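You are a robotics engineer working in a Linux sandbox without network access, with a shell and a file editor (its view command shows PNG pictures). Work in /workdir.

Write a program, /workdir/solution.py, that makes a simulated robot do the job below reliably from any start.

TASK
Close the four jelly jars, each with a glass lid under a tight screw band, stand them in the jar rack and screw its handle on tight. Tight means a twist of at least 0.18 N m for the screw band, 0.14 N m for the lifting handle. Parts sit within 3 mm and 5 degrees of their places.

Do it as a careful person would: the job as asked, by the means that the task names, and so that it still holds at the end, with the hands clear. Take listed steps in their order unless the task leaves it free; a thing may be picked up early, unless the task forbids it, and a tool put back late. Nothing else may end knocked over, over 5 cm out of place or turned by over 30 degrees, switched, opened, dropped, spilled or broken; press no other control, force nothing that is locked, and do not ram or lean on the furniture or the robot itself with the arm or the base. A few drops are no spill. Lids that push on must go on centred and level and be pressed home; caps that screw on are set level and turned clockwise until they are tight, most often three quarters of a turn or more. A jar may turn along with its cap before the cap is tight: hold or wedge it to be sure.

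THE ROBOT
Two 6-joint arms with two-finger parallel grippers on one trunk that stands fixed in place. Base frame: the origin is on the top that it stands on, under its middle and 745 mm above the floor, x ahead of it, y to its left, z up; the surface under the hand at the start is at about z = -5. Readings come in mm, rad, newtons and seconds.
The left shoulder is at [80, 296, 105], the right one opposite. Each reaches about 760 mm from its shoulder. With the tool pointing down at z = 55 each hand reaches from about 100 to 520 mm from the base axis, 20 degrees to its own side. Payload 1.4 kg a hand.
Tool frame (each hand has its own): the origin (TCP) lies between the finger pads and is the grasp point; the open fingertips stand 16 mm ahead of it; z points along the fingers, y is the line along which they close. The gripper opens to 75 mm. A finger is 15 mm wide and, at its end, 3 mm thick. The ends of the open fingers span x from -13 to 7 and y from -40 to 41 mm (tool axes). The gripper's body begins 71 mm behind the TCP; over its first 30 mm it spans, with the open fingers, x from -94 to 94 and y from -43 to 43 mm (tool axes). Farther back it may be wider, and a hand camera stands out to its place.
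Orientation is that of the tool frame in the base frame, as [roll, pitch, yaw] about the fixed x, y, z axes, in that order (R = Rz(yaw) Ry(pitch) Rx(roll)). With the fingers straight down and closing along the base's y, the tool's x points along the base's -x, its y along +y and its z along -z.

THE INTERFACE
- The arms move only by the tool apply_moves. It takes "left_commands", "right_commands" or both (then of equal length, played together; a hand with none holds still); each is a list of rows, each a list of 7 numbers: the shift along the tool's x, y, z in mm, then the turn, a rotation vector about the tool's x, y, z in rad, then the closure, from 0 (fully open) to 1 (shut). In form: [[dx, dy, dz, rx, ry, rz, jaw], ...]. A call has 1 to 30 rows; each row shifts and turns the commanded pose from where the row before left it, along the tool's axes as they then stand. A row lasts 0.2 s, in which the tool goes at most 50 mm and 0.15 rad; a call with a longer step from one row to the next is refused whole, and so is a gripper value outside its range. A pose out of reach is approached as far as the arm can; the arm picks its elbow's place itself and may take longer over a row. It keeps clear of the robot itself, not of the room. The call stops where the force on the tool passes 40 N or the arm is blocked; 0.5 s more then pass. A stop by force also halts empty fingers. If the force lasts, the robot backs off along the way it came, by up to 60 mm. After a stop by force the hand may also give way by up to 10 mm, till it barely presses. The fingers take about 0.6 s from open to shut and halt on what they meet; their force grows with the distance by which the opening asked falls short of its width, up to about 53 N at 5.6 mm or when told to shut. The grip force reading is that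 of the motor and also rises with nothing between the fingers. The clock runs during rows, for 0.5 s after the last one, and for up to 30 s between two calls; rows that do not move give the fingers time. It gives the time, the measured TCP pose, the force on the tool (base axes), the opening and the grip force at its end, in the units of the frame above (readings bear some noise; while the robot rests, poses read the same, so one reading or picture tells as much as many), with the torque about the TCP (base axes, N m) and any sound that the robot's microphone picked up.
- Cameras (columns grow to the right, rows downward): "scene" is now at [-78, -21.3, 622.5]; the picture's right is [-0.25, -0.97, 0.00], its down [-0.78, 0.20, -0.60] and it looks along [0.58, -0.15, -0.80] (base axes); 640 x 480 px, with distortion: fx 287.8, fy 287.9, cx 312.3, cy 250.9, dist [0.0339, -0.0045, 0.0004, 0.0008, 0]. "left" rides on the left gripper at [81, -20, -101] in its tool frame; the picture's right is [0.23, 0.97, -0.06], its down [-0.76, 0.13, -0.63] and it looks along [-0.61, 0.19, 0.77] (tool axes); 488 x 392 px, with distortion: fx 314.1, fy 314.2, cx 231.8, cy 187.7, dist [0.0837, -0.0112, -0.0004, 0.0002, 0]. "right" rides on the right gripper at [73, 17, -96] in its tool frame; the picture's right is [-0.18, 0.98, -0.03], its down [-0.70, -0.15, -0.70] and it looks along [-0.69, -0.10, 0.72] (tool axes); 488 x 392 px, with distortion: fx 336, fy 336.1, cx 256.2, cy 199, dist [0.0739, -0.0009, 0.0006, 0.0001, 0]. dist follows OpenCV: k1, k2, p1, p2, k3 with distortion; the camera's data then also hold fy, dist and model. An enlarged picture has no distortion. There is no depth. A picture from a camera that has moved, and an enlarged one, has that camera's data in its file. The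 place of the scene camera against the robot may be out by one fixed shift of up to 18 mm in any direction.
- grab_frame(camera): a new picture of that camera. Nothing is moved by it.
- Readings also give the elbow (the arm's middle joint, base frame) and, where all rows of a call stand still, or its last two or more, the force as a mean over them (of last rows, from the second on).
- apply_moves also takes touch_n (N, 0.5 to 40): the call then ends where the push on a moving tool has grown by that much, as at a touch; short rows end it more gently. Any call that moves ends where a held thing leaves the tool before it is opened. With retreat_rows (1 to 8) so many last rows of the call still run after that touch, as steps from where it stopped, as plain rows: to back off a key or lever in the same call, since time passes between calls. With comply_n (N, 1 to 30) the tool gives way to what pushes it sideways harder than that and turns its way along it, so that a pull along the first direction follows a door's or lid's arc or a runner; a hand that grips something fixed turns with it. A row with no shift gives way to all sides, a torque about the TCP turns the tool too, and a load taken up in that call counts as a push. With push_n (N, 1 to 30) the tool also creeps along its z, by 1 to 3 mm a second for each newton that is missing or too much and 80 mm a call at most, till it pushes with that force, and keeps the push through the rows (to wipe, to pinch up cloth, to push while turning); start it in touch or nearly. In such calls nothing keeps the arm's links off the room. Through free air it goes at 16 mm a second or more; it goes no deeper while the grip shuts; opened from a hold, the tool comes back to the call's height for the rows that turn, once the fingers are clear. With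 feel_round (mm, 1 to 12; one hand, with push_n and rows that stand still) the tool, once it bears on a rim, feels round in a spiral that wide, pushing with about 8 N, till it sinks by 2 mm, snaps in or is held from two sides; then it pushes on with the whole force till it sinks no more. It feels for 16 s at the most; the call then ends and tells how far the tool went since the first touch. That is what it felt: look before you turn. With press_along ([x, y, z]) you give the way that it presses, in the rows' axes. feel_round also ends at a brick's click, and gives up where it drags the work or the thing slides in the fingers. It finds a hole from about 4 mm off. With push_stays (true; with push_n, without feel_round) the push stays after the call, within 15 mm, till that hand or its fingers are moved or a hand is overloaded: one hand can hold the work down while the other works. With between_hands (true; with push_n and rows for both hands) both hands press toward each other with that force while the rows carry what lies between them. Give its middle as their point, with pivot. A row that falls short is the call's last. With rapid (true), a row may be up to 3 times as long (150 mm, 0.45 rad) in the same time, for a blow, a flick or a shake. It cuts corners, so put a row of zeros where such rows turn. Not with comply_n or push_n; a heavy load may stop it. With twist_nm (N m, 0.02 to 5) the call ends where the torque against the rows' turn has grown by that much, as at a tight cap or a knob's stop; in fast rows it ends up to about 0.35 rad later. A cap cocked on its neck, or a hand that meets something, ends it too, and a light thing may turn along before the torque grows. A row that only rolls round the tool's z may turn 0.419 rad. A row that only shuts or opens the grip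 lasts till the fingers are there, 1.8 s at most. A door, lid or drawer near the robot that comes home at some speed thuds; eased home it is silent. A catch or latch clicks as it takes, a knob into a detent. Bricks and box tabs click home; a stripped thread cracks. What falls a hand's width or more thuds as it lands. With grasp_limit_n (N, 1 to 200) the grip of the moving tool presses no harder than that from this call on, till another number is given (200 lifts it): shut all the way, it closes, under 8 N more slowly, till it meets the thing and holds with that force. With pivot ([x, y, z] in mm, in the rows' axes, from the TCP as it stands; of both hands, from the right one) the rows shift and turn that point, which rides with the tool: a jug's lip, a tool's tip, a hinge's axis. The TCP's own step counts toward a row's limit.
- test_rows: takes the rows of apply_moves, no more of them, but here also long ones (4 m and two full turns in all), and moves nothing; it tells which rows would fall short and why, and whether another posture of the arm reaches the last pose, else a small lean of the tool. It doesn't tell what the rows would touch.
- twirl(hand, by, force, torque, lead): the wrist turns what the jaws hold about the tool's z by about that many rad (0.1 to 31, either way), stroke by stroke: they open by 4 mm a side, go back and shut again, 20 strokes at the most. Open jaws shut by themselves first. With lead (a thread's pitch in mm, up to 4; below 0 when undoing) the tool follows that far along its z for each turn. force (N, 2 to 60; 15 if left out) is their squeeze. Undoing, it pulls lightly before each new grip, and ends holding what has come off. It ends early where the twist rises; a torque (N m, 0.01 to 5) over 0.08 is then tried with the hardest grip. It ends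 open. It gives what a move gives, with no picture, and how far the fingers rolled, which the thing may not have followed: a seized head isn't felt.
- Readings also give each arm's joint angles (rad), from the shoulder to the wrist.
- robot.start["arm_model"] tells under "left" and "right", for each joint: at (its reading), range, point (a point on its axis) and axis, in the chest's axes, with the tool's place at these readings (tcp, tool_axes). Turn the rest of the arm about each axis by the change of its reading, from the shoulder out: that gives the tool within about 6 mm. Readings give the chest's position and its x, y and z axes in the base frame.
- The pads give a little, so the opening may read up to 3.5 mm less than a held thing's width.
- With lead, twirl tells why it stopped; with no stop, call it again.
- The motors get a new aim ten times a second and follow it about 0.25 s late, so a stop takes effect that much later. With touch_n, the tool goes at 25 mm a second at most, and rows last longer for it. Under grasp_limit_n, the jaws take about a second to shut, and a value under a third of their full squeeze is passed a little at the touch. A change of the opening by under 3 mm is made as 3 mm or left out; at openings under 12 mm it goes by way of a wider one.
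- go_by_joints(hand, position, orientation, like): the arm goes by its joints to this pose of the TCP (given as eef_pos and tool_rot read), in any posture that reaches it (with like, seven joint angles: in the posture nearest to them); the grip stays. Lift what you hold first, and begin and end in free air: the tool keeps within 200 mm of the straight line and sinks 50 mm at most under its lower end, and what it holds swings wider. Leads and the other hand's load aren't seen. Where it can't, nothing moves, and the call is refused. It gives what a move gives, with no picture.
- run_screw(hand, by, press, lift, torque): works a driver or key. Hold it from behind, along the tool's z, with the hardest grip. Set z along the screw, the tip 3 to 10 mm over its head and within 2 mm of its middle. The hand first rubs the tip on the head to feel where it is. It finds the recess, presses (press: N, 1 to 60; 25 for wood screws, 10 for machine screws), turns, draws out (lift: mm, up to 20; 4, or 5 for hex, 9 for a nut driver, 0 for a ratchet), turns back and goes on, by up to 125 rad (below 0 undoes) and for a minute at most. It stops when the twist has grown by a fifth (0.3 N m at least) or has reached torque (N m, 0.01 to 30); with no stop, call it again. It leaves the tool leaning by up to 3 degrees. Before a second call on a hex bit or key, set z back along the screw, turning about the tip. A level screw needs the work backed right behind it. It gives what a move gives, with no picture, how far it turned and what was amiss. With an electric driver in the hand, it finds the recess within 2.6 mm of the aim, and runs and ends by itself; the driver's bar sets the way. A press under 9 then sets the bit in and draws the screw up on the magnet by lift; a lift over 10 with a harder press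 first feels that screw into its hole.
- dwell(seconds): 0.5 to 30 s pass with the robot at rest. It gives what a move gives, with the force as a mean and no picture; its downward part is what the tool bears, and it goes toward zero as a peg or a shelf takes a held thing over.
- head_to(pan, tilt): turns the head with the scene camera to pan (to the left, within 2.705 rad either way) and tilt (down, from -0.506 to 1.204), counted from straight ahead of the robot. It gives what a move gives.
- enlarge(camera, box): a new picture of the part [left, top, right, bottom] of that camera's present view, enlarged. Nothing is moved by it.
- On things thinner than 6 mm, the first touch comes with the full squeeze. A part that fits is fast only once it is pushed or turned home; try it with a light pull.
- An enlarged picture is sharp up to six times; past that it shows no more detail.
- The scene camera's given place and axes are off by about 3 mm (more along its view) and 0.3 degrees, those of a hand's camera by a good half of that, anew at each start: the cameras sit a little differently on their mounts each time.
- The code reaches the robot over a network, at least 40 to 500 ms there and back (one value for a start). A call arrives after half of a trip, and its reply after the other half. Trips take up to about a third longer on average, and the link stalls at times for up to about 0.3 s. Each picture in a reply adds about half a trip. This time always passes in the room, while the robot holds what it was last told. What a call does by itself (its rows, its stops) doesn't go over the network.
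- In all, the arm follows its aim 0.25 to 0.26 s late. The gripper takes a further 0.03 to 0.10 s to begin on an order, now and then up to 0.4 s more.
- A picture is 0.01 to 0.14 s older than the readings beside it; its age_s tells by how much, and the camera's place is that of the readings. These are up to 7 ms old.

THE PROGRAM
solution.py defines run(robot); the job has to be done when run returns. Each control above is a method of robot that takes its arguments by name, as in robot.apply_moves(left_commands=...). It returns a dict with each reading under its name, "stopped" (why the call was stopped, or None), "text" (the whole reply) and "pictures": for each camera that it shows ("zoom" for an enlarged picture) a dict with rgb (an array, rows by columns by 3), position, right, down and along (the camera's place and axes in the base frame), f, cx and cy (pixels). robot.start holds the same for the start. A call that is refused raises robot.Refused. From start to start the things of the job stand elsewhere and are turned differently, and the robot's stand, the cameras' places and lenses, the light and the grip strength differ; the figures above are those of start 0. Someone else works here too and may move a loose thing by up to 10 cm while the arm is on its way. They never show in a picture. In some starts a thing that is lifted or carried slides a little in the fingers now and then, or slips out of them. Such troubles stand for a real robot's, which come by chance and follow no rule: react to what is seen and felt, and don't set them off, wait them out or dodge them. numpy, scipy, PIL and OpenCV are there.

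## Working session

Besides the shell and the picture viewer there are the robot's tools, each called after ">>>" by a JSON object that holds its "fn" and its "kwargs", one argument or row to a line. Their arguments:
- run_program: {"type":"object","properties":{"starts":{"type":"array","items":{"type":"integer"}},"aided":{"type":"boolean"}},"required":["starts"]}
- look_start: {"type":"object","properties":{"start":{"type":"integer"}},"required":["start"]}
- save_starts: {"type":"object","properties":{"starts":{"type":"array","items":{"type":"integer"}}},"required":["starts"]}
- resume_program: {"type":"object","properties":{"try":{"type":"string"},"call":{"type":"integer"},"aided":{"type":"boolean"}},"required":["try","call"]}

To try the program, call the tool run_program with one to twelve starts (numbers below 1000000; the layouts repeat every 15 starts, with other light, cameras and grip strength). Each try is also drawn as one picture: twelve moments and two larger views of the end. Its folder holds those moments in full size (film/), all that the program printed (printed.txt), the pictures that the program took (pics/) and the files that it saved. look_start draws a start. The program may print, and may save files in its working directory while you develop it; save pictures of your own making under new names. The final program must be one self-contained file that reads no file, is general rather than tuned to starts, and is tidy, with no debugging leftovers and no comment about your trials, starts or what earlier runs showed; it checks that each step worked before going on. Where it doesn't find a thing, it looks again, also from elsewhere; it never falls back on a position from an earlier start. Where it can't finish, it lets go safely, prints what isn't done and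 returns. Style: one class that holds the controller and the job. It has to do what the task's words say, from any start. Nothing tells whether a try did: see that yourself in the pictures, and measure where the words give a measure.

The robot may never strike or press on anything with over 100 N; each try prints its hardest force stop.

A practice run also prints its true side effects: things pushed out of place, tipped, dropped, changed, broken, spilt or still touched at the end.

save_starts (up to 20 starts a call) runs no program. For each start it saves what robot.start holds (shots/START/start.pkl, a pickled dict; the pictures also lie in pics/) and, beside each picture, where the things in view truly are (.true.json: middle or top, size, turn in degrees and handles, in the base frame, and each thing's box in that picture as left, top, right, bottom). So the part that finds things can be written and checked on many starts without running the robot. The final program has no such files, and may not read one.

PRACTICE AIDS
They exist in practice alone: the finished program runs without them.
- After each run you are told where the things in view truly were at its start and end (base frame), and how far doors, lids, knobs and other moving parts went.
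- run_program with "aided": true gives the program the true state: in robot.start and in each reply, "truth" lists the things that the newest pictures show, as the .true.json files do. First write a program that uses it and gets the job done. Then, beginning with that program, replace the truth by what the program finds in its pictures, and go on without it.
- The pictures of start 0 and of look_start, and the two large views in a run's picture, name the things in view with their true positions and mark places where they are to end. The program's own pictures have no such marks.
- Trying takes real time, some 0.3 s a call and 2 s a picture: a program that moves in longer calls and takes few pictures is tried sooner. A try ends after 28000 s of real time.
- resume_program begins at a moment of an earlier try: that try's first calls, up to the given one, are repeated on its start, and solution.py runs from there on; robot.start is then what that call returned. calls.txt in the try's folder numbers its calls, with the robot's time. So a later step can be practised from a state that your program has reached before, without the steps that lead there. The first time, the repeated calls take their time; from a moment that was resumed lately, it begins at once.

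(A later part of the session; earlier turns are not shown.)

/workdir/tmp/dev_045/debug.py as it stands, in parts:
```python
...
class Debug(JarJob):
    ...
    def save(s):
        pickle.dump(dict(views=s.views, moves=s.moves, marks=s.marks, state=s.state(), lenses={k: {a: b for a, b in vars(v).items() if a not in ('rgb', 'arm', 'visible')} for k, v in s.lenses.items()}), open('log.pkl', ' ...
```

View /workdir/runs/045_start139/film.png

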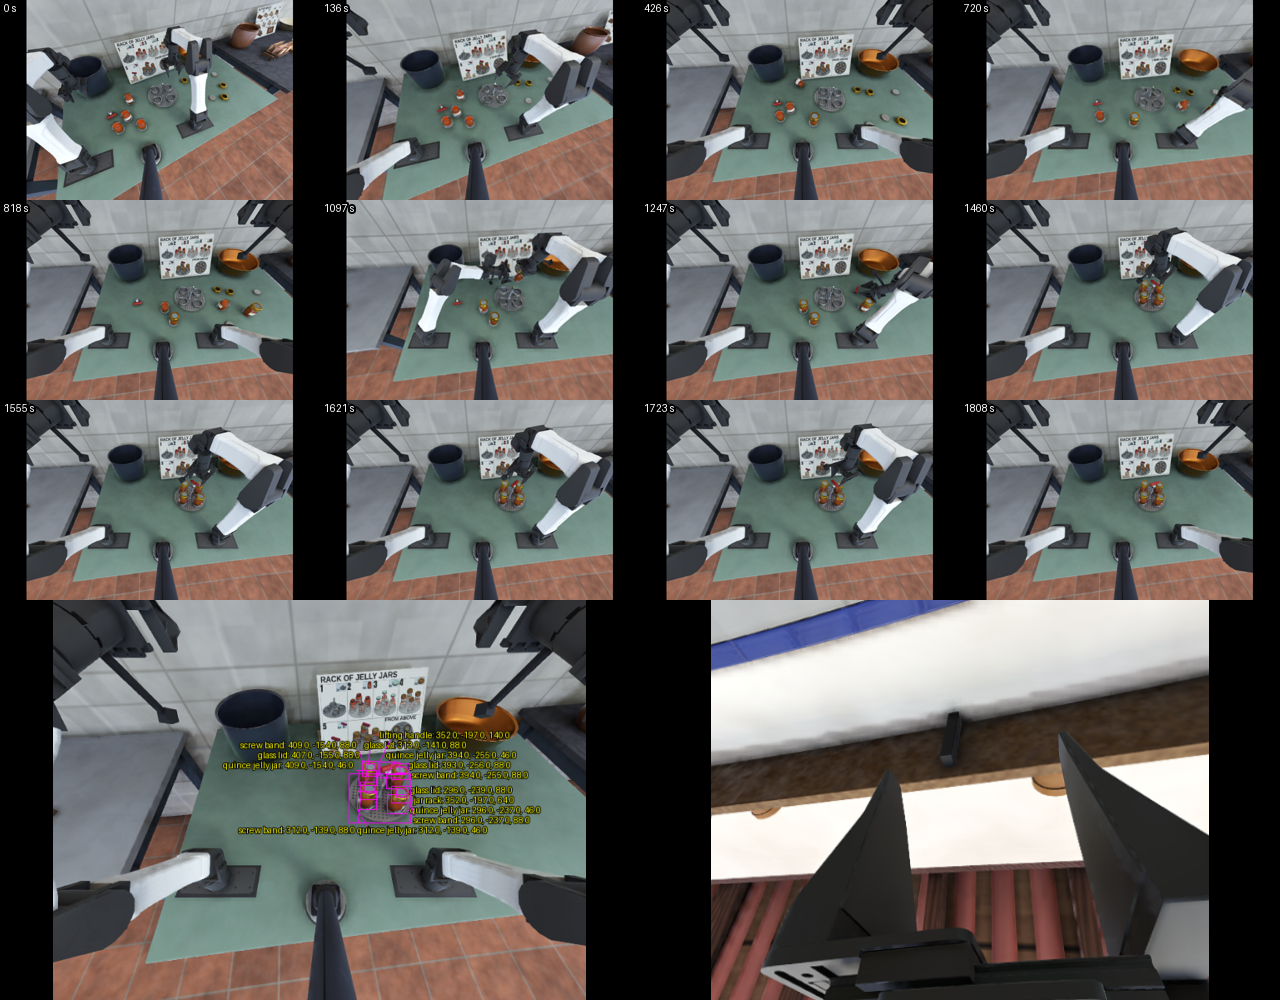

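```bash
cd /workdir && python -c "
from PIL import Image
im=Image.open('runs/045_start139/film/04_818s.png'); print(im.size)
w,h=im.size
im.crop((int(w*0.38),int(h*0.36),int(w*0.95),int(h*0.72))).resize((int(w*0.57*3),int(h*0.36*3)),Image.LANCZOS).save('tmp/final_139_818.png')
ims=[Image.open(f'runs/045_start{s}/film.png').crop((0,0,1280,600)) for s in (140,146,147)]
o=Image.new('RGB',(1280,1800))
for i,m in enumerate(ims): o.paste(m,(0,600*i))
o.save('tmp/final_slips.png')
"
```

```text
(640, 400)
```

View /workdir/tmp/final_139_818.png

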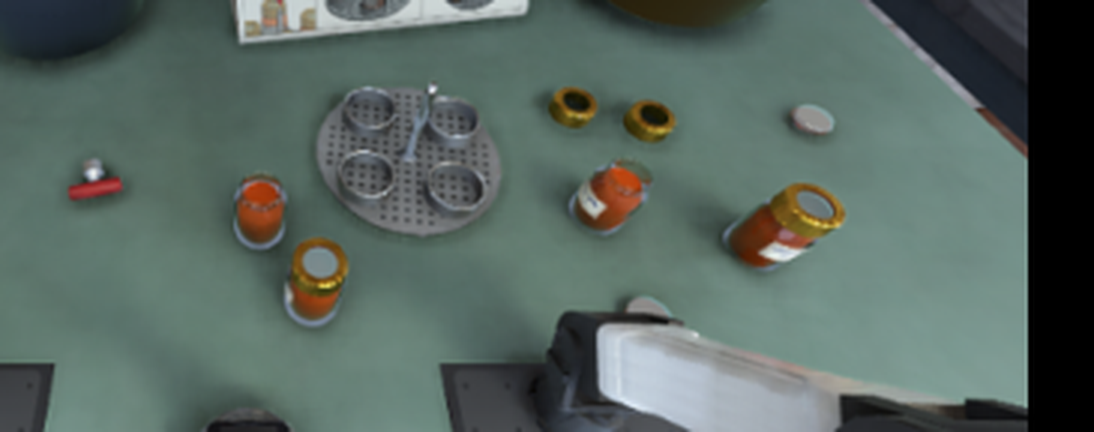

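View /workdir/tmp/final_slips.png

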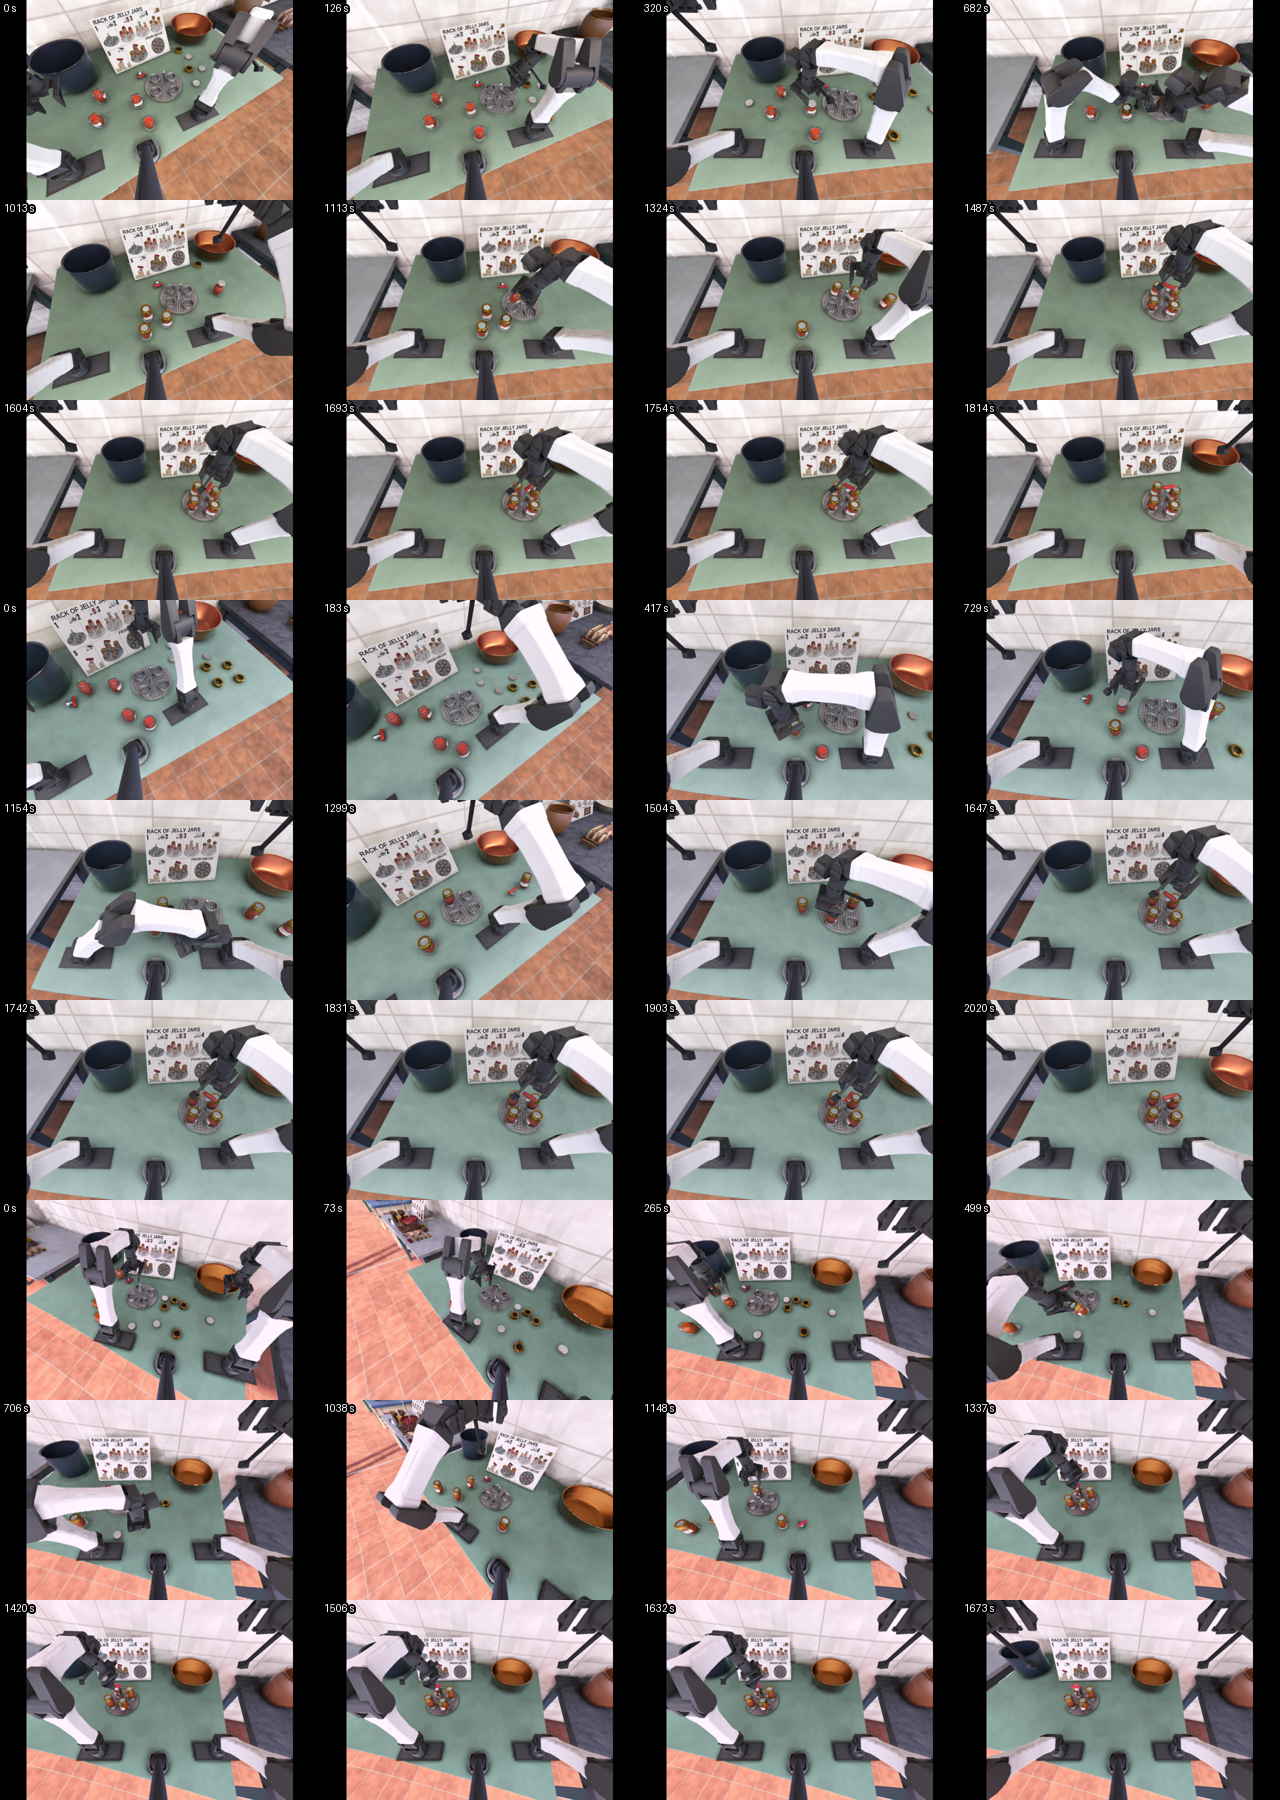

